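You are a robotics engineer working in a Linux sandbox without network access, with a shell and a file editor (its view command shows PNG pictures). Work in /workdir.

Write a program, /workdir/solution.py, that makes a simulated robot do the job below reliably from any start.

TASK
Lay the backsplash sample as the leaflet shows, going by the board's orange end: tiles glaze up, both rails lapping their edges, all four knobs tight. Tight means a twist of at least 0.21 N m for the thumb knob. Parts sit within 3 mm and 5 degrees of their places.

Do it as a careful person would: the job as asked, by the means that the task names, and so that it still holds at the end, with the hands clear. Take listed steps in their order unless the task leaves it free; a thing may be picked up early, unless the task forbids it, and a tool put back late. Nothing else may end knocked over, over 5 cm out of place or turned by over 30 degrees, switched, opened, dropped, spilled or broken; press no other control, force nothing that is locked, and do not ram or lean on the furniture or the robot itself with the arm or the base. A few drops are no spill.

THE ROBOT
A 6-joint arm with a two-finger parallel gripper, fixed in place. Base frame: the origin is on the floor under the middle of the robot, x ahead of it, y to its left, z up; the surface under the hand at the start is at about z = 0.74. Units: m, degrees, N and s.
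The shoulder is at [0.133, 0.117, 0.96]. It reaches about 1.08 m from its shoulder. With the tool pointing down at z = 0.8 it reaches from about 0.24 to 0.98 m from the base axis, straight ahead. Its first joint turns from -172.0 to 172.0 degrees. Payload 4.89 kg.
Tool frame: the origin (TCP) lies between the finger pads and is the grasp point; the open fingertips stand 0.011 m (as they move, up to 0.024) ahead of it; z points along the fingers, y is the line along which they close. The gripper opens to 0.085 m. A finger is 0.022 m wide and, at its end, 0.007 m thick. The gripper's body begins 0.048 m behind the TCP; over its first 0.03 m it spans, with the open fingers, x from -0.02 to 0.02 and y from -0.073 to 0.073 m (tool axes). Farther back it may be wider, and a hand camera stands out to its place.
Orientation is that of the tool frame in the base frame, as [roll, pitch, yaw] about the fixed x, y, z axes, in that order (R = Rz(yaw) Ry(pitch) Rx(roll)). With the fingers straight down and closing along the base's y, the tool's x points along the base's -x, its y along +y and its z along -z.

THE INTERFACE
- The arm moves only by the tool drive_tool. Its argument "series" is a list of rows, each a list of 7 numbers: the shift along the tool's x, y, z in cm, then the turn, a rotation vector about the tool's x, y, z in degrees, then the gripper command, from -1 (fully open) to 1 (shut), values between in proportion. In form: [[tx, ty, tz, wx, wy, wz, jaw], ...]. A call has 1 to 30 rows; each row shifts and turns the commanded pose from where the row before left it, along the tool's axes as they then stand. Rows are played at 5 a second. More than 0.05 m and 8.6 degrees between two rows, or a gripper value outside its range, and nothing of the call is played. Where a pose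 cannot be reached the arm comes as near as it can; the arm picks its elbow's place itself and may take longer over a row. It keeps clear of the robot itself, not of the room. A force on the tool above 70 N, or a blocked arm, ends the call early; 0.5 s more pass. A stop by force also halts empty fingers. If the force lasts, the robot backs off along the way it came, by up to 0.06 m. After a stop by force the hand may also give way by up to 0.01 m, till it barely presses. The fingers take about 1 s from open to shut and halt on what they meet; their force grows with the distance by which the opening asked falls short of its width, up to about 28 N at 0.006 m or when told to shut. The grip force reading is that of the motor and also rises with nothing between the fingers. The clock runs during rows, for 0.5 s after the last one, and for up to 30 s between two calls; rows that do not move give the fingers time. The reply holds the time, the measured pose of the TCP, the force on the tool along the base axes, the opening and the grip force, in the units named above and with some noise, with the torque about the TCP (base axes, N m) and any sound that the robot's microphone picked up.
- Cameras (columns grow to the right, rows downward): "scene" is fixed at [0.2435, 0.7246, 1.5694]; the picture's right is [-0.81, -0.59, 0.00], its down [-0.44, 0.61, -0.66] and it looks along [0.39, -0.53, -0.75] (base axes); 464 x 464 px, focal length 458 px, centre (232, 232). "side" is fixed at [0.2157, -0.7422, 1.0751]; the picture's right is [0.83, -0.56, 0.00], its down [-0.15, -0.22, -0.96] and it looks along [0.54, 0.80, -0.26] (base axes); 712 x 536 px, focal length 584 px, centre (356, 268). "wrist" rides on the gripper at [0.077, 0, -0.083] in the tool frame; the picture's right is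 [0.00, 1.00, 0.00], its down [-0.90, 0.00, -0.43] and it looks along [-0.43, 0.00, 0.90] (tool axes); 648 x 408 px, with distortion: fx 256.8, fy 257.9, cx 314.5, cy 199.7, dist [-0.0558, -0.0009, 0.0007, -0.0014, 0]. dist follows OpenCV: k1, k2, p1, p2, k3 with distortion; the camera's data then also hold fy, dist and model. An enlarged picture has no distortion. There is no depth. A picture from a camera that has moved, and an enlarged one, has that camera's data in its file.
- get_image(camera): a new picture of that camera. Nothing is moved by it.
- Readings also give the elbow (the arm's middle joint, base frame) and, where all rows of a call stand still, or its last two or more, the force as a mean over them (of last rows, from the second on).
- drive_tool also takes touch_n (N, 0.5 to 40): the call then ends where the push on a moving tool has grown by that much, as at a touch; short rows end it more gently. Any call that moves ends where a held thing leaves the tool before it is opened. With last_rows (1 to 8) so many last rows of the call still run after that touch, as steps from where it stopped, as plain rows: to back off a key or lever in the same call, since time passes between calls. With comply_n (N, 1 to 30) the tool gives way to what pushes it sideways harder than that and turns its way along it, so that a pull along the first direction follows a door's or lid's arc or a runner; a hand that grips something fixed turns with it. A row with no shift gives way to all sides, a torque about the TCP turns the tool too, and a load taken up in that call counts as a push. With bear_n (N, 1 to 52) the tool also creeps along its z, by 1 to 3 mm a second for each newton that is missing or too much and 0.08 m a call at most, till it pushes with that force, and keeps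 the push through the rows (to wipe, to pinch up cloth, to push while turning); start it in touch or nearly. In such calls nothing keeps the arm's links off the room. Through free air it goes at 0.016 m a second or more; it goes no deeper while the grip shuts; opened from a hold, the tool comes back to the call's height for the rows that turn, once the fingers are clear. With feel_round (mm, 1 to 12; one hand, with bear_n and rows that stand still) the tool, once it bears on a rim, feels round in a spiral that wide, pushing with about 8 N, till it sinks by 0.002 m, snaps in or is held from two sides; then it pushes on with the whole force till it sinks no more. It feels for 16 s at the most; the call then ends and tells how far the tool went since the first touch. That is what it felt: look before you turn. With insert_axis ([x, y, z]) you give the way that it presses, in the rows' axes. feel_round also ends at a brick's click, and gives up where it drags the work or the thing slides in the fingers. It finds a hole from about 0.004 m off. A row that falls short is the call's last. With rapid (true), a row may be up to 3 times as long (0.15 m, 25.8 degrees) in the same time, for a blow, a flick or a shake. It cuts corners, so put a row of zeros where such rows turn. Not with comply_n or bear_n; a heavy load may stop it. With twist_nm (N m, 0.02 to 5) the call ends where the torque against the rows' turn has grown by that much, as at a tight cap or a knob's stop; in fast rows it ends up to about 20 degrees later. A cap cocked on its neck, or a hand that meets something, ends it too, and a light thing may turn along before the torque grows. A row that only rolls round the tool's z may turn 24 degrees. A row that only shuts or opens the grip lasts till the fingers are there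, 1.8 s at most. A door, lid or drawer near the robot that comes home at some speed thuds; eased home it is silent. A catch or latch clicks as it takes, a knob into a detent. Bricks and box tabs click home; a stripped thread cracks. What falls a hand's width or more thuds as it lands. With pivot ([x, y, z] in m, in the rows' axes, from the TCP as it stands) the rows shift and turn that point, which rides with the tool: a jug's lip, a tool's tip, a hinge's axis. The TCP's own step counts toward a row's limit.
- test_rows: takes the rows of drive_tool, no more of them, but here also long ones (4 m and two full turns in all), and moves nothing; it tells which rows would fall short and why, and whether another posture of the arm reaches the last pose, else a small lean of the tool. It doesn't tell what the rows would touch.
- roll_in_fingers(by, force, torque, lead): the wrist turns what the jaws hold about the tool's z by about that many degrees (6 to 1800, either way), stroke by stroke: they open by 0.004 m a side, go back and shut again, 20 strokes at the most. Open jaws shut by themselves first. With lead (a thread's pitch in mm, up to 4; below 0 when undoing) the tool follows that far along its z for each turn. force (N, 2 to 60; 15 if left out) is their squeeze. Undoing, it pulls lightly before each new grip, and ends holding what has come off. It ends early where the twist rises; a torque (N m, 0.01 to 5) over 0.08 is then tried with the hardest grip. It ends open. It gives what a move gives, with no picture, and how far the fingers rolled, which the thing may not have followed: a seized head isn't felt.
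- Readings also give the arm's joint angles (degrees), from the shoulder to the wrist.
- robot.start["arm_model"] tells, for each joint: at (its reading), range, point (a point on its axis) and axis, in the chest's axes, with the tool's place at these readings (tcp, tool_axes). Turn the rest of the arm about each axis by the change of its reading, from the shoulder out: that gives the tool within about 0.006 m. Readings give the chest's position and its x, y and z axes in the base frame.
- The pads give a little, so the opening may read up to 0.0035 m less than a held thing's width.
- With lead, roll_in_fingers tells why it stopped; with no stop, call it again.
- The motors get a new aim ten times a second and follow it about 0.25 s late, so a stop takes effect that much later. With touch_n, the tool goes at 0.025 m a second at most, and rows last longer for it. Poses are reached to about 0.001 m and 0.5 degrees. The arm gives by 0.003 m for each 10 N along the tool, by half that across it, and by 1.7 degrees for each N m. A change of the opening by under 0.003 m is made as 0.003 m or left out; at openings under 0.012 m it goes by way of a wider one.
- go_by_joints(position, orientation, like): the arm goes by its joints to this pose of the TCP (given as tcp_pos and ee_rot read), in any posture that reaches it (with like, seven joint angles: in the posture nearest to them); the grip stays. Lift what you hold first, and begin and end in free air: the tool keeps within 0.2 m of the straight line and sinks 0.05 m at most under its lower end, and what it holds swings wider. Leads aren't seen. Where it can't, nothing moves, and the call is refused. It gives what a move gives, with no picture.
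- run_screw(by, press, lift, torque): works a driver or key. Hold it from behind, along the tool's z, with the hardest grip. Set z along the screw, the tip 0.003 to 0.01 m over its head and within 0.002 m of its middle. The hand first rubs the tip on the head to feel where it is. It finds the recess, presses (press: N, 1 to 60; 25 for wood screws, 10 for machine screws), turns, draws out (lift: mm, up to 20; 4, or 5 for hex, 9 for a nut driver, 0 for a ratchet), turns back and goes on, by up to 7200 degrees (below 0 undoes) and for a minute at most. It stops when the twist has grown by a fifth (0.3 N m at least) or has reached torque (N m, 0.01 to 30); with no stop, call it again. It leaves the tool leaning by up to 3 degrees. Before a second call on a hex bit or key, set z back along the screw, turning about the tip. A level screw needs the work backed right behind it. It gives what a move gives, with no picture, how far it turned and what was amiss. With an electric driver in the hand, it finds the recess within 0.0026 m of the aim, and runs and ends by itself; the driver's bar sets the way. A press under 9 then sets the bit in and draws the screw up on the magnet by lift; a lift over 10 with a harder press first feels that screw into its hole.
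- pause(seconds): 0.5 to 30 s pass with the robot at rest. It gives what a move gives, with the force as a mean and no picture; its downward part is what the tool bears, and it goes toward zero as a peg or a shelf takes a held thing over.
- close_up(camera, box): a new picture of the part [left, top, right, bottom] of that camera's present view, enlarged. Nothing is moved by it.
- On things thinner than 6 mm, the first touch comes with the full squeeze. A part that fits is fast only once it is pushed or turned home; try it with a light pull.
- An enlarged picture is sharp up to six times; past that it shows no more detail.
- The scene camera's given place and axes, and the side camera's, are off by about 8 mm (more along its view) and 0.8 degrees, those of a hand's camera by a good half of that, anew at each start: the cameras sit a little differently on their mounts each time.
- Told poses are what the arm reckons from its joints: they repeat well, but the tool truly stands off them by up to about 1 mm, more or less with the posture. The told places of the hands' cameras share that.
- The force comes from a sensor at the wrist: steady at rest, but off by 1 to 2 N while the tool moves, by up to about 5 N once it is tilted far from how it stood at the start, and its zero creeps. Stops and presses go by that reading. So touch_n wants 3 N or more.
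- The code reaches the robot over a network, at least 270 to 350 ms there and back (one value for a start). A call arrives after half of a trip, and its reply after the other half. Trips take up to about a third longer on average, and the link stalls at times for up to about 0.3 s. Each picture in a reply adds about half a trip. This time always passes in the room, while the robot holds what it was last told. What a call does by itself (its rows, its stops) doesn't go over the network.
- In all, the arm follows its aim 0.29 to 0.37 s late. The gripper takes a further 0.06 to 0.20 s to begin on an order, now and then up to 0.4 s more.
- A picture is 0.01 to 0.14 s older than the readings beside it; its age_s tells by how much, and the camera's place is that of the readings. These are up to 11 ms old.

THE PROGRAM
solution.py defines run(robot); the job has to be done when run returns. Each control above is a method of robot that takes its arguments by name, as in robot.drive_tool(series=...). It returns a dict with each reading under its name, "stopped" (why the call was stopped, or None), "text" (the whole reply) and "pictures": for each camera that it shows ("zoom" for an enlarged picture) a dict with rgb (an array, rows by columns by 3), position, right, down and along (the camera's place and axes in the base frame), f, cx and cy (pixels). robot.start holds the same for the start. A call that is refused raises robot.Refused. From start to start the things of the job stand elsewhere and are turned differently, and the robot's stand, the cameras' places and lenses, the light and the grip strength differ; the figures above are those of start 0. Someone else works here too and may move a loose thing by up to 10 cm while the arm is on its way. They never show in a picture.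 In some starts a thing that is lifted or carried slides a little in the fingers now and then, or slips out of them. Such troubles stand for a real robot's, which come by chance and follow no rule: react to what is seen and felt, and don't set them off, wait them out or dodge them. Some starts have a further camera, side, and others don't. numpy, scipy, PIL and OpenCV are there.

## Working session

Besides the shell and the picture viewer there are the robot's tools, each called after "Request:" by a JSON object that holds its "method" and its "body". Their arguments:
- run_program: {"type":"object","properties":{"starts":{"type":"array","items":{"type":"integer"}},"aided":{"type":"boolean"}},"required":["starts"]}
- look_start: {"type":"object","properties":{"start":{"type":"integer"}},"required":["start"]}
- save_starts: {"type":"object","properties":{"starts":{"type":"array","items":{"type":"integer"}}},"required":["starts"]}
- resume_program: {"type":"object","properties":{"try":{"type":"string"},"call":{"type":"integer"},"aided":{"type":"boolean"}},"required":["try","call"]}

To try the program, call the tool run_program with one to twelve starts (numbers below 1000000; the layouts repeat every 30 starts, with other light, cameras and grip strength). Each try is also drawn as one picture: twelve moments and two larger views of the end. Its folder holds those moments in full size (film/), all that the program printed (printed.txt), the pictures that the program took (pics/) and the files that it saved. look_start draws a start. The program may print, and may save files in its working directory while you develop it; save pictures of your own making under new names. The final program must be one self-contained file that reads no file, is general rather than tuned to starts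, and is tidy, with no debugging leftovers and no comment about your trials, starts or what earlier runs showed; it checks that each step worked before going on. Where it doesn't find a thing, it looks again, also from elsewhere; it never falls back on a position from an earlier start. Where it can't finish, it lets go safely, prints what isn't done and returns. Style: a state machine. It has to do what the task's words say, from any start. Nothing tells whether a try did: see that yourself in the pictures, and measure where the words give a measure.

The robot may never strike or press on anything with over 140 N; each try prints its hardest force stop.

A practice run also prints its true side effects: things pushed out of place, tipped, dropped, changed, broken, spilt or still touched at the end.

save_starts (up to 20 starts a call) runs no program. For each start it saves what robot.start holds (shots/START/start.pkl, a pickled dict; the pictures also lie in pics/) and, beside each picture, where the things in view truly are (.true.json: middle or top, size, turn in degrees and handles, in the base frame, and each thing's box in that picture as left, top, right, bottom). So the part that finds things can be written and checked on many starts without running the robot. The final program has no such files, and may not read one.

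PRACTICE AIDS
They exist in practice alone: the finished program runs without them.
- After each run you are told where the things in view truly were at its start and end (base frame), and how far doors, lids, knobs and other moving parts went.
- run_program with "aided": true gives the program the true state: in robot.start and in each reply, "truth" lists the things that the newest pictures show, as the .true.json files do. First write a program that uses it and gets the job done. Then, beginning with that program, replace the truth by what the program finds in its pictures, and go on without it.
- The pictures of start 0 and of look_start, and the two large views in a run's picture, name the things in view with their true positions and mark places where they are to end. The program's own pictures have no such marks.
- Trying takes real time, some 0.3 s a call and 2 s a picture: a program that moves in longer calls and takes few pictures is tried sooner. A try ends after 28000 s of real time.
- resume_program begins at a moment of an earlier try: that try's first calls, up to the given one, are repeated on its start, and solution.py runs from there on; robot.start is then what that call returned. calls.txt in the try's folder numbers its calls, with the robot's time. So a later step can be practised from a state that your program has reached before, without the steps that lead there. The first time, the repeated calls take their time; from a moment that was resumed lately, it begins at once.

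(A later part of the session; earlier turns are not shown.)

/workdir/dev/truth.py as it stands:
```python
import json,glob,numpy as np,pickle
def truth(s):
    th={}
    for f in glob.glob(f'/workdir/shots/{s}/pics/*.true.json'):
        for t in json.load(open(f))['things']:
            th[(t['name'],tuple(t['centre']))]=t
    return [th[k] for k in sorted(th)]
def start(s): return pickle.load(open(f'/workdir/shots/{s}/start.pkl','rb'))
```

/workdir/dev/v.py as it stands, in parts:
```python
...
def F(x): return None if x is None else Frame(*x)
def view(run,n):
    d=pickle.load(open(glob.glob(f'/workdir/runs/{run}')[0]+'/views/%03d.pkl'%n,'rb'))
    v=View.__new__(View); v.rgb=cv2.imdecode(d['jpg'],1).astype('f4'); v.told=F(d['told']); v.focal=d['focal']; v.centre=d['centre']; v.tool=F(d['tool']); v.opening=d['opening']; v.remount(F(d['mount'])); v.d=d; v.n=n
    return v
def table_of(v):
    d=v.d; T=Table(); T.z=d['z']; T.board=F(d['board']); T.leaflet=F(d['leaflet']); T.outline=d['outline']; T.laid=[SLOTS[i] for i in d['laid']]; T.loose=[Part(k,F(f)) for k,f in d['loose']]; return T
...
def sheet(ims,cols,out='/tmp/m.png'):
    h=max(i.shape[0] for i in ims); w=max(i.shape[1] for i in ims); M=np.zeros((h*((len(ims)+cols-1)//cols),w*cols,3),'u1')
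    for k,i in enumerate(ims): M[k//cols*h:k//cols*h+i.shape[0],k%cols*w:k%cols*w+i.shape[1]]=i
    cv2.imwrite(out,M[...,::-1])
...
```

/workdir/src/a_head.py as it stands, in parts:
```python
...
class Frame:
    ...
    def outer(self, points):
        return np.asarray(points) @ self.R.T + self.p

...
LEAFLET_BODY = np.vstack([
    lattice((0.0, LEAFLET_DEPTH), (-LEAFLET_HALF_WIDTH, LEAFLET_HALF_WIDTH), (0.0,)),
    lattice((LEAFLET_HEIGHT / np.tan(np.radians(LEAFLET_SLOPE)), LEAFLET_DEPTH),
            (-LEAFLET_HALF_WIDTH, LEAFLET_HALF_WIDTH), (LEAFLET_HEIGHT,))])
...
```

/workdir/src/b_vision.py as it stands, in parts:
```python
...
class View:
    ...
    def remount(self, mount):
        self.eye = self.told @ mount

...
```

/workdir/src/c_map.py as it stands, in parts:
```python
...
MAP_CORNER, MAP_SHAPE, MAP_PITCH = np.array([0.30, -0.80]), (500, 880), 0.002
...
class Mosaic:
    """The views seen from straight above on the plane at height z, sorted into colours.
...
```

```bash
cd /workdir && cat src/g_job.py; cat dev/build.py dev/hook.py dev/x_drop.py dev/ed.py dev/v.py
```

```text
# ---------------------------------------------------------------------------------------------
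# The job
# ---------------------------------------------------------------------------------------------

# Radius, height, lean and bearing of the tool for each picture of a survey.
SURVEY_STOPS = ([(0.56, 1.13, 0, bearing) for bearing in (-28, 6, 40)]
                + [(0.76, 1.10, 18, bearing) for bearing in (50, 28, 6, -16, -38)])
# Place along the board, turn and distance for each close picture of it.
BOARD_STOPS = [(-0.11, 0, 0.15), (0.11, 0, 0.15), (0.03, 90, 0.15), (0.0, 0, 0.09), (-0.03, -90, 0.15)]
SEATED_HEIGHT, SEATED_SHIFT = 0.0013, 0.0022
KNOB_TORQUE, KNOB_PITCH_MM = 0.3, 1.25
MOST_TROUBLES, MOST_TRIES, MOST_RESEATS = 12, 40, 5
# Where loose parts are sought: how high they lie over the table, and whether on the board.
LEVELS = [(0.0, False), (BOARD_THICK + 0.003, True), (BOARD_THICK + 0.014, True), (0.015, False),
          (BOARD_THICK + STUD_HEIGHT, True)]


class Job:
    """The state machine: each state is a method that returns the next state."""

    def __init__(self, robot):
        self.arm, self.table = Arm(robot), Table()
        self.hand = Hand(self.arm, self.table)
        self.views, self.surveys, self.misled = [], 0, []
        self.calibrated = self.mapped = False
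        self.slot, self.plan, self.reserved, self.no_room = SLOTS[0], None, [], set()
        self.tight, self.reviewed, self.doubts = set(), 0, []
        self.troubles, self.tries, self.reseats = Counter(), Counter(), 0

    def run(self):
        state = self.survey
        while state is not None:
            try:
                state = state()
            except Trouble as trouble:
                print(f"{state.__name__}: {trouble}")
                self.troubles[self.slot] += 1
                self.mapped, self.reviewed = False, 0
                state = self.recover if self.troubles[self.slot] <= MOST_TROUBLES else self.give_up

    # ----- finding things

    def survey(self):
        """Photographs the whole table from above, from other places each time."""
        self.hand.rise_and_grip(WIDE_OPEN)
        if self.table.leaflet is None:
            self.arm.move(self.arm.pose.shifted((SURVEY_STOPS[0][1] - self.arm.pose.p[2]) * UP))
        self.views, aside = [], (0, 7, -7)[self.surveys % 3]
        self.surveys += 1
        for radius, height, lean, bearing in SURVEY_STOPS:
            place = SHOULDER + radius * heading(bearing + aside) + (height - SHOULDER[2]) * UP
            self.hand.travel(Pose(place, bearing + aside, leaning(lean, bearing + aside)))
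            self.views.append(self.arm.look(WHOLE_VIEW))
        return self.find_board

    def find_board(self):
        table = self.table
        if table.leaflet is None:
            self.find_leaflet()
        floor = table.z + BOARD_THICK
        found = Mosaic(self.views, floor).find_board()
        if found is not None:
            table.board = level(*found[0], floor, found[1])
        elif table.board is None:
            raise Trouble("the board doesn't show")
        return self.measure_board if self.calibrated else self.calibrate

    def find_leaflet(self):
        found = Mosaic(self.views, self.table.z).find_leaflet()
        if found is None:
            raise Trouble("the leaflet doesn't show")
        self.table.leaflet = level(*found[0], self.table.z, found[1])

    def board_views(self, stops):
        return [self.hand.look_at(self.table.board.outer([along, 0.0, 0.0]), turn, distance)
                for along, turn, distance in stops]

    def covers(self, view, but=None):
        """What may hide the board or a part on it."""
        load = [] if self.hand.load is None else [view.tool.outer(self.hand.load.body)]
        return self.table.bodies(but)[1:] + load

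    def fit_board(self, views, reach, support):
        """Corrects the board's pose from the views. Tells whether the board is there."""
        spread = (reach / 6, reach / 6, 1e-5, 1e-3, 1e-3, 80 * reach)
        fit = fit_edges(views, board_edges, self.table.board, spread, reach, self.covers(views[0]))
        if fit.support > support:
            self.table.board = fit.frame
        return fit.support > support

    def shows_laid(self, views, slot):
        seat = self.table.seat(slot)
        fit = fit_part(views, slot.kind, seat, LYING, 0.003, self.covers(views[0], slot))
        return fit.support > 0.45 and abs(seat.inner(fit.frame.p)).max() < SEATED_SHIFT

    def calibrate(self):
        """Measures the camera's mount on the board's ribs, and the board's height by touch."""
        table, views = self.table, self.board_views(BOARD_STOPS)
        fit, mount = fit_mount(views, table.board, self.arm.mount)
        if fit.support < CONVINCING:
            table.board = None
            raise Trouble("the board's ribs don't fit the pictures")
        table.board = fit.frame
        pocket = Part("blue", table.board.nudged([SLOTS[1].x, SLOTS[1].y, 0.0]))
        pose = Pose(pocket.frame.p + tip_ahead(0.0) * UP, bearing_of(pocket.frame.p))
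        self.arm.grip(0.0)
        self.hand.travel(pose)
        height = self.arm.feel_down(pose, 0.01)
        if height is None or abs(height) > 0.008:
            raise Trouble("the board isn't felt where it shows")
        table.z += height
        fit, self.arm.mount = fit_mount(views, table.board.nudged(height * UP), mount)
        table.board, self.calibrated = fit.frame, True
        for view in self.views:
            view.remount(self.arm.mount)
        self.find_leaflet()
        return self.map_parts

    def measure_board(self):
        views = self.board_views(BOARD_STOPS[:2])
        if not (self.fit_board(views, 0.016, 0.3) and self.fit_board(views, 0.004, 0.6)):
            raise Trouble("the board's ribs don't fit the pictures")
        return self.map_parts

    def map_parts(self):
        """Finds the loose parts in the survey: on the table or, failing that, on top of something."""
        table, wanted = self.table, Counter(slot.kind for slot in self.table.open_slots)
        table.loose, board = [], cells_under(table.board_body())
        for rise, on_board in LEVELS:
            mosaic = Mosaic(self.views, table.z + 0.011 + rise, [table.leaflet.outer(LEAFLET_BODY)])
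            if not rise:
                table.outline = mosaic.table_outline(table.board)
            allowed = (cv2.dilate(board, np.ones((21, 21))) if on_board
                       else cv2.erode(cells_under(table.outline), np.ones((9, 9))) > board)
            finds = [(score - 0.1 * sum(np.linalg.norm(frame.p[:2] - spot) < 0.015 for spot in self.misled),
                      Part(kind, level(*frame.p[:2], table.z + rise + SIZE[kind][2], frame.angle)))
                     for kind in wanted for score, frame in mosaic.find_parts(kind, allowed > 0)]
            for score, part in sorted(finds, key=lambda find: -find[0]):
                if wanted[part.kind] and score > 0.42 and not table.knows(part, rise > 0):
                    table.loose.append(part)
                    wanted[part.kind] -= 1
            wanted = +wanted
            if not wanted:
                break
        self.mapped = True
        return self.choose

    # ----- getting hold of a part

    def choose(self):
        """Takes up the leaflet's next step, once all that is laid has been found in order."""
        table = self.table
        if not self.mapped:
            return self.survey
        for part in table.loose:
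            if table.slot_under(part) is not None and self.reseats < MOST_RESEATS:
                self.doubts.append(table.slot_under(part))
                table.loose.remove(part)
                break
        if self.doubts:
            self.slot = self.doubts.pop(0)
            return self.check_knob if self.slot.kind == "knob" else self.check
        due = [slot for slot in SLOTS if slot not in table.laid or slot.kind == "knob" and slot not in self.tight]
        if self.reviewed != len(table.laid) and (not due or due[0].kind == "rail"):
            return self.review
        if not due:
            return self.finish
        self.slot = due[0]
        self.tries[self.slot] += 1
        if self.tries[self.slot] > MOST_TRIES:
            return self.give_up
        if max(radius_of(table.board.outer([x, y, 0.0])) for x, y in STUDS) > UPRIGHT_REACH:
            return self.pull_board
        return self.check_knob if self.slot in table.laid else self.make_plan

    def make_plan(self):
        """Picks the part to handle next: one that lies on something, one in the way, or the one due."""
        table, self.reserved = self.table, []
        keep = [part for part in table.loose if (self.slot, part.kind) in self.no_room]
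        strays = sorted((part for part in table.loose if not table.lies_flat(part)),
                        key=lambda part: -part.frame.p[2])
        parts = strays[:1] or [part for part in table.loose if part.kind == self.slot.kind]
        if not parts:
            raise Trouble(f"no {self.slot.kind} part shows")
        if strays and not strays[0].measured:
            self.plan = Plan(0.0, strays[0], None, None, [])
            return self.inspect
        if strays:
            self.reserved.append(table.board_body())
        self.plan = table.best_plan(parts, ANY_LEADS[parts[0].kind] if strays else leads_for(self.slot), keep)
        while self.plan.blockers:
            body, shift, blocker = self.plan.part.body, self.plan.shift, self.plan.blockers[0]
            keep.append(self.plan.part)
            self.reserved.append(body if shift is None else np.vstack([body, body + shift]))
            self.plan = table.best_plan([blocker], ANY_LEADS[blocker.kind], keep)
        if not self.plan.part.measured:
            return self.inspect
        return self.pick if self.plan.shift is None else self.drag

    def pull_board(self):
        """Draws one end of the board nearer, by its near stud, till the far stud is within reach."""
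        table, arm = self.table, self.arm
        x, y = max(STUDS, key=lambda stud: radius_of(table.board.outer([*stud, 0.0])))
        far, near = [table.board.outer([x, side * y, STUD_HEIGHT - 0.009]) for side in (1, -1)]
        shift = (radius_of(far) - UPRIGHT_REACH + 0.004) * heading(bearing_of(far) + 180)
        pose = Pose(near + tip_ahead(0.01) * UP, angle_of(-shift))
        self.hand.travel(pose)
        arm.grip(0.02)
        self.hand.descend(pose, np.zeros((1, 3)), 0.001)
        arm.grip(0.0)
        if arm.width < STUD_RADIUS:
            raise Trouble("the stud isn't in the fingers")
        arm.move(pose.shifted(shift), 0.003, pressing=True)
        arm.grip(0.02)
        self.mapped = False
        return self.survey

    def inspect(self):
        """Measures the planned part, and its neighbours, from close by."""
        table, part = self.table, self.plan.part
        ends = (-0.12, 0.12) if part.kind == "rail" else (0.0,)
        views = [self.hand.look_at(part.frame.outer([end, 0.0, 0.0])) for end in ends]
        fit = best_fit(views, part, LYING, table.bodies(part)[1:])
        if fit.support < CONVINCING or not table.lies_flat(part):
            views += [self.hand.look_at(part.frame.p, turn) for turn in (-70, 70)]
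            fit = best_fit(views, part, ANYHOW, table.bodies(part)[1:])
            height = table.z + SIZE[part.kind][2]
            if abs(fit.frame.p[2] - height) < 0.0025 and fit.frame.slant < 5:
                flat = level(*fit.frame.p[:2], height, fit.frame.angle)
                fit = Fit(fit_part(views, part.kind, flat, LYING, 0.003).frame, fit.support)
        if fit.support < CONVINCING or not has_colour(views, part.kind, fit.frame):
            self.misled.append(part.frame.p[:2])
            if table.lies_flat(part):
                raise Trouble(f"the {part.kind} part isn't where it was seen")
            table.loose.remove(part)
            return self.choose
        part.frame, part.measured = fit.frame, True
        for other in table.loose:
            if other is not part and table.lies_flat(other) and gap(part.body, other.body)[0] < 0.04:
                fit = fit_part(views, other.kind, other.frame, LYING, 0.006, table.bodies(other)[1:])
                other.frame = fit.frame if fit.support > CONVINCING else other.frame
        return self.choose

    def drag(self):
        self.hand.drag(self.plan.part, self.plan.shift)
        return self.choose

    def pick(self):
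        self.hand.pick(self.plan.part, self.plan.grasp)
        return self.park if self.reserved else self.align

    def park(self):
        if not self.hand.park(self.reserved):
            self.no_room.add((self.slot, self.plan.part.kind))
            raise Trouble(f"the table has no room for the {self.plan.part.kind} part")
        return self.choose

    # ----- laying it

    def seat_pose(self):
        pose = self.hand.pose_for(self.table.seat(self.slot), SAME_AFTER[self.slot.kind], self.table.stud_bodies())
        if pose is None:
            raise Trouble(f"the {self.slot.kind} part can't be laid with this grip")
        return pose

    def grip_depth(self):
        return tip_ahead(self.arm.width) - self.hand.load.frame.p[2]

    def align(self):
        """Brings the load just over its seat, measuring it and the board on the way down."""
        hand, kind = self.hand, self.slot.kind
        hand.travel(self.seat_pose())
        view = self.arm.look(LOAD_VIEWS[kind])
        hand.load.frame = hand.see_load(view)
        around = [self.arm.look(WHOLE_VIEW) if kind == "knob" else view]
        if not self.fit_board(around, 0.003, 0.5) and not any(self.shows_laid(around, slot) for slot in self.table.laid):
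            raise Trouble("the board is no longer in its place")
        gate = {"rail": STUD_HEIGHT + 0.0015, "knob": STUD_HEIGHT - SIZE["rail"][2] + 0.0015}.get(
            kind, max(self.grip_depth() + 0.0008, RIB_HEIGHT + 0.0015))
        marks = body_of(kind) * ([0.75, 0, 1] if kind == "rail" else 1)
        hand.descend(self.seat_pose().shifted(gate * UP), hand.load.frame.outer(marks), 0.0003)
        slide = hand.see_load(self.arm.look(LOAD_VIEWS[kind])).outer(marks) - hand.load.frame.outer(marks)
        self.tries[self.slot] += 1
        return self.align if abs(slide).max() > 0.0012 and self.tries[self.slot] < MOST_TRIES else self.lower

    def lower(self):
        """Lets the load down as far as the fingers can go, and lets go of it."""
        arm, kind, pose = self.arm, self.slot.kind, self.seat_pose()
        if kind == "knob":
            return self.thread
        fingers = [pose.outer(finger) for finger in finger_bodies(open_for(kind))]
        hemmed = any(gap(finger, body)[0] < 0.001 for finger in fingers for body in self.table.laid_bodies())
        if kind == "rail" or not hemmed:
            rest = self.grip_depth() + SIZE["blue"][2] - SIZE[kind][2] if hemmed else 0.0
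            for _ in range(3 if kind == "rail" else 1):  # a rail that binds on a stud takes another push
< truncated 63 characters > or 0.0
                if height < 0.002:
                    break
            if height > 0.006:
                raise Trouble(f"the {kind} part doesn't go down")
            arm.move(arm.pose.shifted(0.001 * UP))
        self.hand.release()
        self.reseats = 0
        return self.check

    def check(self):
        """Sees and feels whether the part lies in its seat; one that rests on a rib is slid home."""
        table, slot, seat = self.table, self.slot, self.table.seat(self.slot)
        if slot in table.laid:
            table.laid.remove(slot)
        spots = [(x, RAIL_HOLES[0][1], 0.0) for x in (-0.09, 0.09)] if slot.kind == "rail" else [np.zeros(3)]
        views = [self.hand.look_at(seat.outer(spot), 0, 0.07) for spot in spots]
        fit = fit_part(views, slot.kind, seat, LYING, 0.005, self.covers(views[0]))
        if fit.support < CONVINCING and slot.kind != "rail":
            fit = best_fit(views, Part(slot.kind, seat), LYING, self.covers(views[0]))
        self.reseats += 1
        if fit.support < 0.5:
            raise Trouble(f"the {slot.kind} part doesn't show in its seat")
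        part, off = Part(slot.kind, fit.frame), (seat.p - fit.frame.p) * [1, 1, 0]
        height = max(self.hand.touch(part, [spot]) for spot in spots)
        if height < SEATED_HEIGHT and abs(off @ seat.R).max() < SEATED_SHIFT:
            table.laid.append(slot)
            self.reseats = 0
            return self.choose
        if slot.kind == "rail" or self.reseats >= MOST_RESEATS:
            raise Trouble(f"the {slot.kind} part doesn't go into its seat")
        self.hand.drag(part, off + 0.002 * unit(off))
        return self.check

    def thread(self):
        """Feels the held knob onto its stud and starts it."""
        arm, gate, seat = self.arm, self.arm.pose, self.seat_pose()
        stud_top = STUD_HEIGHT - SIZE["rail"][2]
        for offset in [np.zeros(3), *ring(0.0008, 0.0, 6)]:
            if offset.any():
                arm.move(gate.shifted(offset))
                arm.settle(gate.shifted(offset), np.zeros((1, 3)), 0.0003)
            height = arm.feel_down(seat.shifted(offset + (stud_top - 0.003) * UP))
            if height is not None and height < 0.0012:
                self.hand.load = None
                self.table.laid.append(self.slot)
                return self.turn_knob
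        raise Trouble("the knob doesn't go onto its stud")

    def turn_knob(self):
        reply = self.arm.roll(by=1800, force=15, torque=KNOB_TORQUE, lead=KNOB_PITCH_MM)
        if "torque asked" in (reply["stopped"] or ""):
            self.tight.add(self.slot)
        self.arm.move(Pose(self.arm.pose.p + 0.014 * UP, self.arm.pose.yaw))
        return self.check_knob

    def check_knob(self):
        """Sees the knob on its stud and feels how far down it is; till it is tight, grips it anew."""
        table, slot, seat = self.table, self.slot, self.table.seat(self.slot)
        if slot in table.laid:
            table.laid.remove(slot)
        tight, height = slot in self.tight, self.hand.touch(Part("knob", seat), [np.zeros(3)])
        self.tight.discard(slot)
        knob = Part("knob", seat.nudged(height * UP))
        self.hand.rise_and_grip(0.044)
        fit = fit_part([self.arm.look(CLOSE_VIEW)], "knob", knob.frame, LYING, 0.003)
        if fit.support < 0.5 or np.linalg.norm(fit.frame.p - knob.frame.p) > 0.003:
            raise Trouble("the knob doesn't show on its stud")
        table.laid.append(slot)
        if tight and height < SEATED_HEIGHT:
            self.tight.add(slot)
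            return self.choose
        self.tries[slot] += 1
        if self.tries[slot] > MOST_TRIES:
            return self.give_up
        grasp = Grasp(bearing_of(seat.p) - seat.angle, 0.0, GRIP_DEPTH["knob"])
        self.hand.descend(grasp_pose(Part("knob", fit.frame), grasp), np.zeros((1, 3)), 0.0004)
        return self.turn_knob

    def review(self):
        """Looks over all that is laid: before a rail covers the tiles' edges, and at the end."""
        table, views = self.table, self.board_views(BOARD_STOPS[:2])
        if not self.fit_board(views, 0.004, 0.5):
            raise Trouble("the board is no longer in its place")
        self.doubts = [slot for slot in table.laid if not self.shows_laid(views, slot)]
        self.reviewed = len(table.laid)
        return self.choose

    # ----- troubles and the end

    def recover(self):
        """Frees the hand, so that the table can be surveyed afresh."""
        self.arm.wait(1.0)
        if self.hand.holds() and not self.hand.park():
            return self.give_up
        self.hand.load = None
        if self.arm.opening == 0 and self.arm.width > 0.003:
            self.arm.grip(self.arm.width + FINGER_PLAY)
        return self.survey

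    def withdraw(self):
        self.hand.rise_and_grip(WIDE_OPEN)
        bearing = bearing_of(self.arm.pose.p)
        self.hand.travel(Pose(SHOULDER + 0.5 * heading(bearing) + 0.05 * UP, bearing))

    def finish(self):
        self.withdraw()
        print("The sample is laid.")

    def give_up(self):
        try:
            if self.hand.holds():
                self.arm.feel_down(self.arm.pose, self.arm.pose.p[2] - self.table.z)
                self.hand.release()
            self.withdraw()
        except Trouble as trouble:
            print(f"give_up: {trouble}")
        left = Counter(slot.kind for slot in SLOTS
                       if slot not in (self.tight if slot.kind == "knob" else self.table.laid))
        print("Not done:", ", ".join(f"{count} {kind}" for kind, count in left.items()) or "the last check")


def run(robot):
    Job(robot).run()
import sys,re,glob
sys.path.insert(0,'/workdir/dev')
src=''.join(open(f).read() for f in sorted(glob.glob('/workdir/src/[a-z]_*.py')))
if len(sys.argv)>1:
    job=src[src.index('class Job'):]
    states=sorted(set(re.findall(r'(?:return|else|state =) self\.(\w+)\b(?![.(\[])',job))&set(re.findall(r'def (\w+)\(self\)',job)))
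    stop=sys.argv[2] if len(sys.argv)>2 else 'None'
    src+=f'\nSTATES={states}\nSAVE_VIEWS=True\nSTOP_AT={stop}\n'+open('/workdir/dev/hook.py').read()
    if len(sys.argv)>3: src+=open(sys.argv[3]).read()
    print(states)
compile(src,'solution.py','exec'); open('/workdir/solution.py','w').write(src); print(len(src.splitlines()),'lines')


# ======================= DEV HOOK =======================
import pickle, time as _time, traceback, os
_LOG=open('log.txt','w'); _J=[None]; _N=[0]; _KEEP=[]
def _log(*a):
    t=_J[0].arm.reading['time_s'] if _J[0] else 0
    print('%7.1f'%t,*a,file=_LOG,flush=True)
def _r(v,n=1): return np.round(np.asarray(v,float),n).tolist()
def _wrap(owner,name,after):
    f=getattr(owner,name) if not isinstance(owner,dict) else owner[name]
    def g(*a,**k):
        r=f(*a,**k); after(r,*a,**k); return r
    g.__name__=name
    if isinstance(owner,dict): owner[name]=g
    else: setattr(owner,name,g)
_depth=[0]
def _fit(r,views,kind,guess,spread,reach,covers=()):
    if _depth[0]: return
    d=guess.inverse()@r.frame
    _log('    fit',kind,'v',[v.n for v in views],'sup %.2f'%r.support,'d',_r(d.p*1000,2),_r(rotation_vector(d.R),2),'at',_r(r.frame.p,4),'%.1f'%r.frame.angle)
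_wrap(globals(),'fit_part',_fit)
_bf=best_fit
def best_fit(views,part,spread,covers):
    _depth[0]+=1; r=_bf(views,part,spread,covers); _depth[0]-=1; _fit(r,views,'best '+part.kind,part.frame,spread,0); return r
def _fe(r,views,model,guess,spread,reach,covers=()):
    if model is board_edges: _fit(r,views,'board',guess,spread,reach)
_wrap(globals(),'fit_edges',_fe)
_wrap(globals(),'fit_mount',lambda r,*a:_log('    mount sup %.2f'%r[0].support,_r(r[0].frame.p,4),'%.2f'%r[0].frame.angle,_r(r[1].p*1000),_r(rotation_vector(r[1].R),2)))
def _look(v,arm,box):
    v.n=_N[0]; _N[0]+=1
    if SAVE_VIEWS:
        os.makedirs('views',exist_ok=True)
        J=_J[0]; T=J.table; fr=lambda f: None if f is None else (f.p,f.R)
        pickle.dump(dict(jpg=cv2.imencode('.png',v.rgb.astype('u1'))[1],told=fr(v.told),focal=v.focal,centre=v.centre,tool=fr(v.tool),opening=v.opening,mount=fr(arm.mount),
            board=fr(T.board),leaflet=fr(T.leaflet),z=T.z,outline=T.outline,laid=[SLOTS.index(s) for s in T.laid],loose=[(p.kind,fr(p.frame)) for p in T.loose],slot=SLOTS.index(J.slot),
            load=None if J.hand.load is None else (J.hand.load.kind,fr(J.hand.load.frame)),state=_S[0]),open('views/%03d.pkl'%v.n,'wb'))
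_wrap(Arm,'look',_look)
_wrap(Arm,'feel_down',lambda r,arm,pose,*a:_log('    feel',None if r is None else round(r*1000,2),'xy',_r((arm.tool.p-pose.p)[:2]*1000),'F',arm.reading['contact_force'],'T',arm.reading['wrist_torque']))
def _st(r,arm,pose,points,tol):
    e=arm.tool.outer(points)-pose.outer(points); _log('    settle',_r(e.mean(0)*1000,2),'max %.2f'%(np.linalg.norm(e[:,:2],axis=1).max()*1000))
_wrap(Arm,'settle',_st)
_wrap(Arm,'roll',lambda r,*a,**k:_log('    roll',r.get('fingers rolled'),r['tcp_pos'],r['ee_rot'],r['stopped']))
_wrap(Hand,'pick',lambda r,h,p,g:_log('    picked',p.kind,g,'w',h.arm.width,_r(h.load.frame.p*1000)))
_wrap(Hand,'fingertip_pose',lambda r,h,p,s,sh:_log('    tip pose',_r(r.p,3),'yaw %.0f'%r.yaw,'lean',_r(r.lean,0),'shift',_r(sh*1000)) if np.any(sh) else None)
_wrap(Table,'best_plan',lambda r,*a:_log('    plan',r.part.kind,_r(r.part.frame.p,3),'%.3f'%r.cost,tuple(r.grasp),None if r.shift is None else _r(r.shift*1000,0),[b.kind for b in r.blockers]))
def _mp(r,J): _log('    loose',[(p.kind,_r(p.frame.p,3),round(p.frame.angle)) for p in J.table.loose],'leaflet',_r(J.table.leaflet.p,3),round(J.table.leaflet.angle),'z',round(J.table.z,4))
_wrap(Job,'map_parts',_mp)
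_S=['']
def _state(name):
    f=getattr(Job,name)
    def g(self):
        _S[0]=name; _log(name,SLOTS.index(self.slot),self.slot.kind,'call',_C[0]); t=_time.process_time()
        try:
            r=f(self)
            if STOP_AT and STOP_AT(self): print('dev stop'); return None
            return r
        except Trouble as e:
            _log('TROUBLE',name,e,'w',self.arm.width); raise
        finally:
            t=_time.process_time()-t
            if t>3: _log('    cpu %.1f'%t)
    g.__name__=name; setattr(Job,name,g)
for _n in [n for n,f in vars(Job).items() if callable(f) and n in STATES]: _state(_n)
_C=[0]
class _Robot:
    def __init__(s,r): s._r=r; s.start=r.start; s.Refused=r.Refused
    def __getattr__(s,n):
        f=getattr(s._r,n)
        def g(**k):
            _C[0]+=1; r=f(**k)
            if r.get('stopped') and 'as was asked' not in r['stopped']: _log('    STOP',r['stopped'],r.get('contact_force'),r.get('tcp_pos'))
            if r.get('sound') or 'thud' in r['text'] or 'crack' in r['text']: _log('    SOUND',[l for l in r['text'].split('\n') if 'sound' in l or 'thud' in l or 'crack' in l])
            return r
        return g
def run(robot):
    _J[0]=J=Job(_Robot(robot))
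    try: J.run()
    except Exception:
        _log(traceback.format_exc()); print(traceback.format_exc()[-600:])
    _log('END laid',len(J.table.laid),'tight',len(J.tight),'board',_r(J.table.board.p,4) if J.table.board is not None else None)

_rng=np.random.default_rng(); _dropped=set(); _follow=Arm.follow
DROP_P=dict(liner=1,blue=.7,green=.5,white=.5,rail=.7,knob=1)
def _f(arm,poses,touch=None,pressing=False):
    J=_J[0]
    if _S[0]=='align' and J.hand.load is not None and touch is None and len(poses)>6 and J.slot not in _dropped:
        _dropped.add(J.slot)
        if _rng.random()<DROP_P[J.slot.kind]:
            k=int(_rng.integers(3,len(poses))); ps=poses[:k+3]
            steps=[a.inverse()@b for a,b in zip([arm.aim,*ps],ps)]+[STILL]*4
            op=float(np.clip(1-2*(arm.width+.012)/WIDE_OPEN,-1,1))
            rows=[[*(100*s.p).tolist(),*rotation_vector(s.R).tolist(),1. if i<k else op] for i,s in enumerate(steps)]
            for i in range(0,len(rows),30): arm.reading=arm.robot.drive_tool(series=rows[i:i+30])
            arm.take_stock(); arm.opening=arm.width; J.hand.load=None
            raise Trouble('DEVDROP %s at %s'%(J.slot.kind,_r(poses[k].p,3)))
    return _follow(arm,poses,touch,pressing)
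Arm.follow=_f
def ed(name,*pairs):
    import glob
    p=glob.glob(f'/workdir/src/{name}_*.py')[0]; s=open(p).read()
    for a,b in zip(pairs[::2],pairs[1::2]):
        if isinstance(a,tuple):
            i=s.index(a[0]); j=s.index(a[1],i); s=s[:i]+b+s[j:]
        else:
            assert s.count(a)==1,(s.count(a),a); s=s.replace(a,b)
    open(p,'w').write(s)
import sys; sys.path.insert(0,'/workdir/dev')
from load import *
import re
exec(source())
def F(x): return None if x is None else Frame(*x)
def view(run,n):
    d=pickle.load(open(glob.glob(f'/workdir/runs/{run}')[0]+'/views/%03d.pkl'%n,'rb'))
    v=View.__new__(View); v.rgb=cv2.imdecode(d['jpg'],1).astype('f4'); v.told=F(d['told']); v.focal=d['focal']; v.centre=d['centre']; v.tool=F(d['tool']); v.opening=d['opening']; v.remount(F(d['mount'])); v.d=d; v.n=n
    return v
def table_of(v):
    d=v.d; T=Table(); T.z=d['z']; T.board=F(d['board']); T.leaflet=F(d['leaflet']); T.outline=d['outline']; T.laid=[SLOTS[i] for i in d['laid']]; T.loose=[Part(k,F(f)) for k,f in d['loose']]; return T
def logged(run):
    out=[]
    for l in open(glob.glob(f'/workdir/runs/{run}')[0]+'/log.txt'):
        m=re.search(r'fit (best )?(\w+) v (\[.*?\]) sup (\S+) .* at (\[.*?\]) (\S+)',l)
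        if m: out.append((m[2],eval(m[3]),float(m[4]),level(*eval(m[5]),float(m[6])),bool(m[1])))
    return out
def draw(v,f,kind,sc=1.,covers=(),crop=None):
    e=board_edges(f.inner(v.eye.p)) if kind=='board' else part_edges(kind,f.inner(v.eye.p))
    im=cv2.resize(v.rgb.astype('u1'),None,fx=sc,fy=sc,interpolation=cv2.INTER_CUBIC)
    P,A,O,_,W=measure_edges(v,v.clear_mask(covers),f,e,.0012)
    if len(P):
      for p,o,w in zip(v.project(P),O,W): cv2.circle(im,tuple(np.round((p+.5)*sc-.5).astype(int)),1,(255,255,0) if w>.1 and abs(o)<.0006 else (255,0,0),-1)
    if crop:
        c=(v.project(f.p)*sc).astype(int); x0=int(np.clip(c[0]-crop[0]//2,0,im.shape[1]-crop[0])); y0=int(np.clip(c[1]-crop[1]//2,0,im.shape[0]-crop[1])); im=im[y0:y0+crop[1],x0:x0+crop[0]].copy()
    cv2.putText(im,f'{v.n} {kind}',(4,14),0,.5,(0,255,255),1)
    return im
def sheet(ims,cols,out='/tmp/m.png'):
    h=max(i.shape[0] for i in ims); w=max(i.shape[1] for i in ims); M=np.zeros((h*((len(ims)+cols-1)//cols),w*cols,3),'u1')
    for k,i in enumerate(ims): M[k//cols*h:k//cols*h+i.shape[0],k%cols*w:k%cols*w+i.shape[1]]=i
    cv2.imwrite(out,M[...,::-1])
if __name__=='__main__':
    # v.py cols scale cropw croph run:n[:kind] ...
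    cols,sc,cw,ch=int(sys.argv[1]),float(sys.argv[2]),int(sys.argv[3]),int(sys.argv[4]); ims=[]
    for a in sys.argv[5:]:
        run,ns,*k=a.split(':')
        for n in map(int,ns.split(',')):
            v=view(run,n); c=[x for x in logged(run) if n in x[1] and (not k or x[0]==k[0])]
            ims.append(draw(v,c[0][3],c[0][0],sc,crop=(cw,ch) if cw else None) if c else cv2.resize(v.rgb.astype('u1'),None,fx=sc,fy=sc))
    sheet(ims,cols)
```

```bash
cd /workdir && cat dev/t14.py dev/t15.py dev/sim.py dev/load.py; ls runs | tail -20; nproc
```

```text
# t14.py run:firstview[:rise] ... crop of the mosaic around the board, with the dark layer
import sys; sys.path.insert(0,'/workdir/dev')
from v import *
ims=[]
for a in sys.argv[1:]:
    run,n0,*r=a.split(':'); n0=int(n0); vs=[view(run,n) for n in range(n0,n0+8)]
    nx=view(run,n0+13) if n0==0 else vs[0]; T=table_of(nx)
    for v in vs: v.remount(F(nx.d['mount']))
    M=Mosaic(vs,T.z+.011+(float(r[0]) if r else 0),[T.leaflet.outer(LEAFLET_BODY)])
    im=np.clip(M.colour,0,255).astype('u1'); w=np.repeat((M.like['liner']*255).astype('u1')[...,None],3,2)
    cv2.polylines(w,[np.rint((T.outline-MAP_CORNER)/MAP_PITCH)[:,::-1].astype('i4')],True,(255,0,0))
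    c=np.rint((T.board.p[:2]-MAP_CORNER)/MAP_PITCH).astype(int)
    for i in (im,w): ims.append(cv2.resize(i[max(0,c[0]-160):c[0]+80,c[1]-160:c[1]+160][::-1,::-1],None,fx=2,fy=2,interpolation=cv2.INTER_CUBIC))
sheet(ims,2)
# search_pose on saved views: run:views:kind:x,y,angle
import sys,time; sys.path.insert(0,'/workdir/dev')
from v import *
import v as V
def drawS(v,f,kind,r=170):
    e=solid_edges(kind,f.inner(v.eye.p)); im=cv2.resize(v.rgb.astype('u1'),None,fx=2,fy=2,interpolation=cv2.INTER_CUBIC)
    P,A,O,_,W,S=measure_edges(v,v.clear_mask(),f,e,.0012)
    for p,o,w,s in zip(v.project(P),O,W,S): cv2.circle(im,tuple(np.round((p+.5)*2-.5).astype(int)),1,(255,255,0) if w>.1 and abs(o)<.0006*s else (255,0,0),-1)
    q=v.project(f.outer(body_of(kind)))*2; q=np.clip(q,0,im.shape[1::-1]); c=((q.min(0)+q.max(0))/2).astype(int); r=int(np.ptp(q,axis=0).max()/2+30)
    im=np.pad(im,((r,r),(r,r),(0,0)))[c[1]:c[1]+2*r,c[0]:c[0]+2*r]
    return cv2.resize(im,(400,400),interpolation=cv2.INTER_AREA)
if __name__=='__main__':
  ims=[]
  for a in sys.argv[1:]:
    run,ns,kind,g=a.split(':'); vs=[view(run,n) for n in eval(ns+',')]; x,y,an=eval(g); z=vs[0].d['z']
    t=time.time(); f=search_pose(vs,Part(kind,level(x,y,z+SIZE[kind][2],an)),z); p=Part(kind,f.frame)
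    print(a,'%.2f'%f.support,'colour %.2f'%right_way_up(vs,kind,f.frame),'mid',p.body.mean(0).round(4)*1000,'up',f.frame.R[2],'ang %.1f'%p.top.angle,'low %.1f'%(1000*(p.body[:,2].min()-z)),'%.1fs'%(time.time()-t))
    ims+=[drawS(v,f.frame,kind) for v in (vs*4)[:4]]
  sheet(ims,4)
# offline planner check: no vision, instant moves
import sys; sys.path.insert(0,'/workdir/dev')
from load import *
from truth import truth
import time
exec(source())
class FakeArm(Arm):
    def __init__(s): s.opening=WIDE_OPEN; s.pose=s.aim=Pose([.5,0,1.05],0); s.w=WIDE_OPEN; s.bad=0
    width=property(lambda s:s.w); tool=property(lambda s:s.pose)
    def follow(s,poses,touch=None,pressing=False):
        s.bad+=sum(not p.within_reach() for p in poses); s.pose=poses[-1]; return False
    def grip(s,o): s.opening=s.w=o
    def wait(s,t): pass
    def feel_down(s,pose,beyond=0): s.pose=pose; return 0.0
    def look(s,box): return None
    def settle(s,*a): pass
class Sim(Job):
    def __init__(s,layout,seed):
        global Arm
        s.rng=rng=np.random.default_rng(seed*100+layout); s.ev=[]
        A=Arm; globals()['Arm']=lambda r:FakeArm(); Job.__init__(s,None); globals()['Arm']=A
        T=s.table
        for t in truth(layout):
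            n=t['name']; x,y,_=t['centre']; a=t['yaw']+(90 if t['size'][1]>t['size'][0]*1.2 else 0)
            if 'board' in n: T.board=level(x,y,.76,a).nudged([.01,0,0]); continue
            k={'blac':'liner','blue':'blue','gree':'green','whit':'white','edge':'rail','thum':'knob'}[n[:4]]
            T.loose.append(Part(k,level(x,y,.74+SIZE[k][2],a+(180*rng.integers(2) if k=='rail' else 0))))
        bx,by=T.board.p[:2]; fx=min(bx-.27,min(p.body[:,0].min() for p in T.loose)-.01)
        T.outline=np.float32([[fx,by-.72],[fx+.72,by-.72],[fx+.72,by+.68],[fx,by+.68]])
        for _ in range(200):
            T.leaflet=level(bx+rng.uniform(.18,.25),by+rng.uniform(-.1,.06),.74,rng.uniform(-8,8))
            if all(gap(T.leaflet.outer(LEAFLET_BODY),b)[0]>.01 for b in T.bodies()): break
        while sum(p.kind=='knob' for p in T.loose)<4:
            p=Part('knob',level(bx+rng.uniform(-.25,-.14),by+rng.uniform(-.2,0),.757))
            if all(gap(p.body,b)[0]>.02 for b in T.bodies()) and gap(p.body,T.board_body())[0]>.035: T.loose.append(p)
        s.moves=sorted(rng.integers(0,6,3).tolist()) if seed else []
        s.calibrated=s.mapped=True
    def meddle(s):
        T=s.table
        for _ in range(200):
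            p=T.loose[s.rng.integers(len(T.loose))]; d=s.rng.uniform(.04,.1)*heading(s.rng.uniform(0,360))
            q=Part(p.kind,Frame(p.frame.p+d,p.frame.R).nudged([0,0,0],s.rng.uniform(-20,20)*UP))
            if all(gap(q.body,b)[0]>.01 for b,_ in T.obstacles(p)) and all(T.bears(c[None],NO_SHIFT,0.0)[0] for c in q.body) and radius_of(q.frame.p)<max(.95,radius_of(p.frame.p)):
                p.frame=q.frame; return
    def survey(s): s.mapped=True; return s.choose
    def pull_board(s):
        T=s.table; x,y=max(STUDS,key=lambda st:radius_of(T.board.outer([*st,0.]))); far=T.board.outer([x,y,0])
        T.board=Frame(T.board.p+(radius_of(far)-UPRIGHT_REACH+.004)*heading(bearing_of(far)+180),T.board.R); s.ev.append('pull'); return s.choose
    def review(s): s.reviewed=len(s.table.laid); return s.choose
    def inspect(s):
        p=s.plan.part
        for e in ((-.12,.12) if p.kind=='rail' else (0,)): s.hand.look_at(p.frame.outer([e,0,0]))
        p.measured=True; return s.choose
    def drag(s): s.ev.append('d'+s.plan.part.kind[0]); return Job.drag(s)
    def park(s): s.ev.append('P'+s.plan.part.kind[0]); return Job.park(s)
    def pick(s):
        p,g=s.plan.part,s.plan.grasp; s.hand.travel(grasp_pose(p,g)); s.arm.pose=grasp_pose(p,g); s.arm.opening=0; s.arm.w=SIZE[p.kind][1]
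        s.hand.load=Part(p.kind,s.arm.pose.inverse()@p.frame); s.table.loose.remove(p)
        return s.park if s.reserved else s.align
    def align(s):
        s.hand.travel(s.seat_pose()); s.hand.release(); s.table.laid.append(s.slot); s.tight.add(s.slot)
        while s.moves and s.moves[0]<len(s.table.laid): s.moves.pop(0); s.meddle()
        return s.choose
    def finish(s): s.ev.append('OK')
    def give_up(s): s.ev.append('FAIL')
def one(a):
    import io,contextlib
    t=time.time(); J=Sim(*a); o=io.StringIO()
    with contextlib.redirect_stdout(o): J.run()
    return a,J.ev[-12:],J.arm.bad,sorted(set(o.getvalue().splitlines())),round(time.time()-t)
if __name__=='__main__':
    from multiprocessing import Pool
    import os; print(os.cpu_count())
    jobs=[(l,s) for s in range(int(sys.argv[1]),int(sys.argv[2])) for l in range(30)]
    with Pool() as P:
        for a,ev,bad,msg,t in P.imap(one,jobs):
            if len(jobs)<=30 or msg or bad or ev[-1]!='OK': print(a,' '.join(ev),bad or '',msg or '',t,flush=True)
import pickle,glob,numpy as np
np.set_printoptions(precision=2,suppress=True,linewidth=200)
def source(*parts): return ''.join(open(f).read() for f in sorted(glob.glob('/workdir/src/[a-z]_*.py')) if not parts or f.split('/')[-1][0] in parts)
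011_start63
011_start65
011_start82
012_start60
012_start63
012_start65
012_start82
013_start61
013_start66
013_start69
013_start72
013_start79
013_start88
014_start61
015_start100
015_start101
015_start103
015_start92
015_start94
015_start98
2
```

```bash
cd /workdir && cp -r src src_bak2 && grep -n "DEVDROP\|^ *[0-9.]* survey" runs/015_start94/log.txt | head -30; python - <<'E'
import sys; sys.path.insert(0,'dev')
from v import *
for run in ('015_start94','015_start100','015_start92','015_start103','015_start98'):
    n=len(glob.glob(f'runs/{run}/views/*.pkl')); st=[pickle.load(open(f'runs/{run}/views/%03d.pkl'%i,'rb')) for i in range(n)]
    print(run,[(i,st[i]['slot']) for i in range(n) if st[i]['state']=='survey' and (i==0 or st[i-1]['state']!='survey')])
E
```

```text
1:    0.0 survey 0 liner call 0
26:  100.9 TROUBLE align DEVDROP liner at [0.687, 0.075, 0.826] w 0.0279
28:  102.9 survey 0 liner call 43
97:  288.0 TROUBLE align DEVDROP blue at [0.884, -0.346, 0.823] w 0.062
99:  289.9 survey 1 blue call 130
246:  696.0 TROUBLE align DEVDROP green at [0.835, 0.022, 0.823] w 0.0623
248:  698.0 survey 5 green call 316
332:  924.7 TROUBLE align DEVDROP white at [0.724, -0.136, 0.824] w 0.0623
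334:  926.6 survey 7 white call 426
552: 1488.2 TROUBLE align DEVDROP knob at [0.651, -0.119, 0.827] w 0.0397
554: 1490.2 survey 13 knob call 701
579: 1564.7 survey 13 knob call 736
604: 1643.7 survey 13 knob call 775
676: 1963.0 survey 14 knob call 863
706: 2054.8 survey 14 knob call 906
731: 2131.7 survey 14 knob call 943
756: 2206.9 survey 14 knob call 979
786: 2296.8 survey 14 knob call 1021
015_start94 [(0, 0), (15, 0), (34, 1), (72, 5), (99, 7), (155, 13), (170, 13), (185, 13), (208, 14), (226, 14), (241, 14), (256, 14), (274, 14)]
015_start100 [(0, 0), (15, 0), (28, 0), (40, 0), (57, 1), (79, 2), (106, 4), (123, 5), (149, 7), (175, 9), (188, 9), (201, 9), (222, 10), (246, 11), (271, 12), (293, 13), (313, 14), (333, 15), (353, 16), (366, 16), (379, 16), (392, 16), (405, 16)]
015_start92 [(0, 0), (15, 0), (28, 0), (41, 0), (69, 2), (84, 2), (105, 3), (131, 4), (154, 4), (171, 5), (184, 5), (205, 6), (222, 7), (238, 7), (256, 9), (295, 12), (308, 0), (329, 12), (353, 12), (377, 12), (398, 12)]
015_start103 [(0, 0), (15, 0), (28, 0), (38, 0), (51, 0), (64, 0)]
015_start98 [(0, 0), (15, 0), (28, 0), (41, 0), (54, 0), (67, 0)]
```

```bash
cd /workdir && cat > dev/t16.py <<'E'
# t16.py run:firstview[:rise] ... colour mosaics around the board
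import sys; sys.path.insert(0,'/workdir/dev')
from v import *
ims=[]
for a in sys.argv[1:]:
    run,n0,*r=a.split(':'); n0=int(n0); vs=[view(run,n) for n in range(n0,n0+8)]
    nx=view(run,n0+13) if n0==0 else vs[0]; T=table_of(nx)
    for v in vs: v.remount(F(nx.d['mount']))
    M=Mosaic(vs,T.z+.011+(float(r[0]) if r else 0),[T.leaflet.outer(LEAFLET_BODY)])
    im=np.clip(M.colour,0,255).astype('u1')
    c=np.rint((T.board.p[:2]-MAP_CORNER)/MAP_PITCH).astype(int)
    im=cv2.resize(im[max(0,c[0]-150):c[0]+70,c[1]-130:c[1]+130][::-1,::-1],None,fx=2,fy=2,interpolation=cv2.INTER_CUBIC); cv2.putText(im,a,(4,14),0,.5,(0,255,255),1); ims.append(im)
sheet(ims,3)
E
python dev/t16.py 015_start94:155 015_start100:353:0.03 015_start92:295:0.03 015_start103:15 015_start98:15:0.015 015_start101:0
```

```text
(no output)
```

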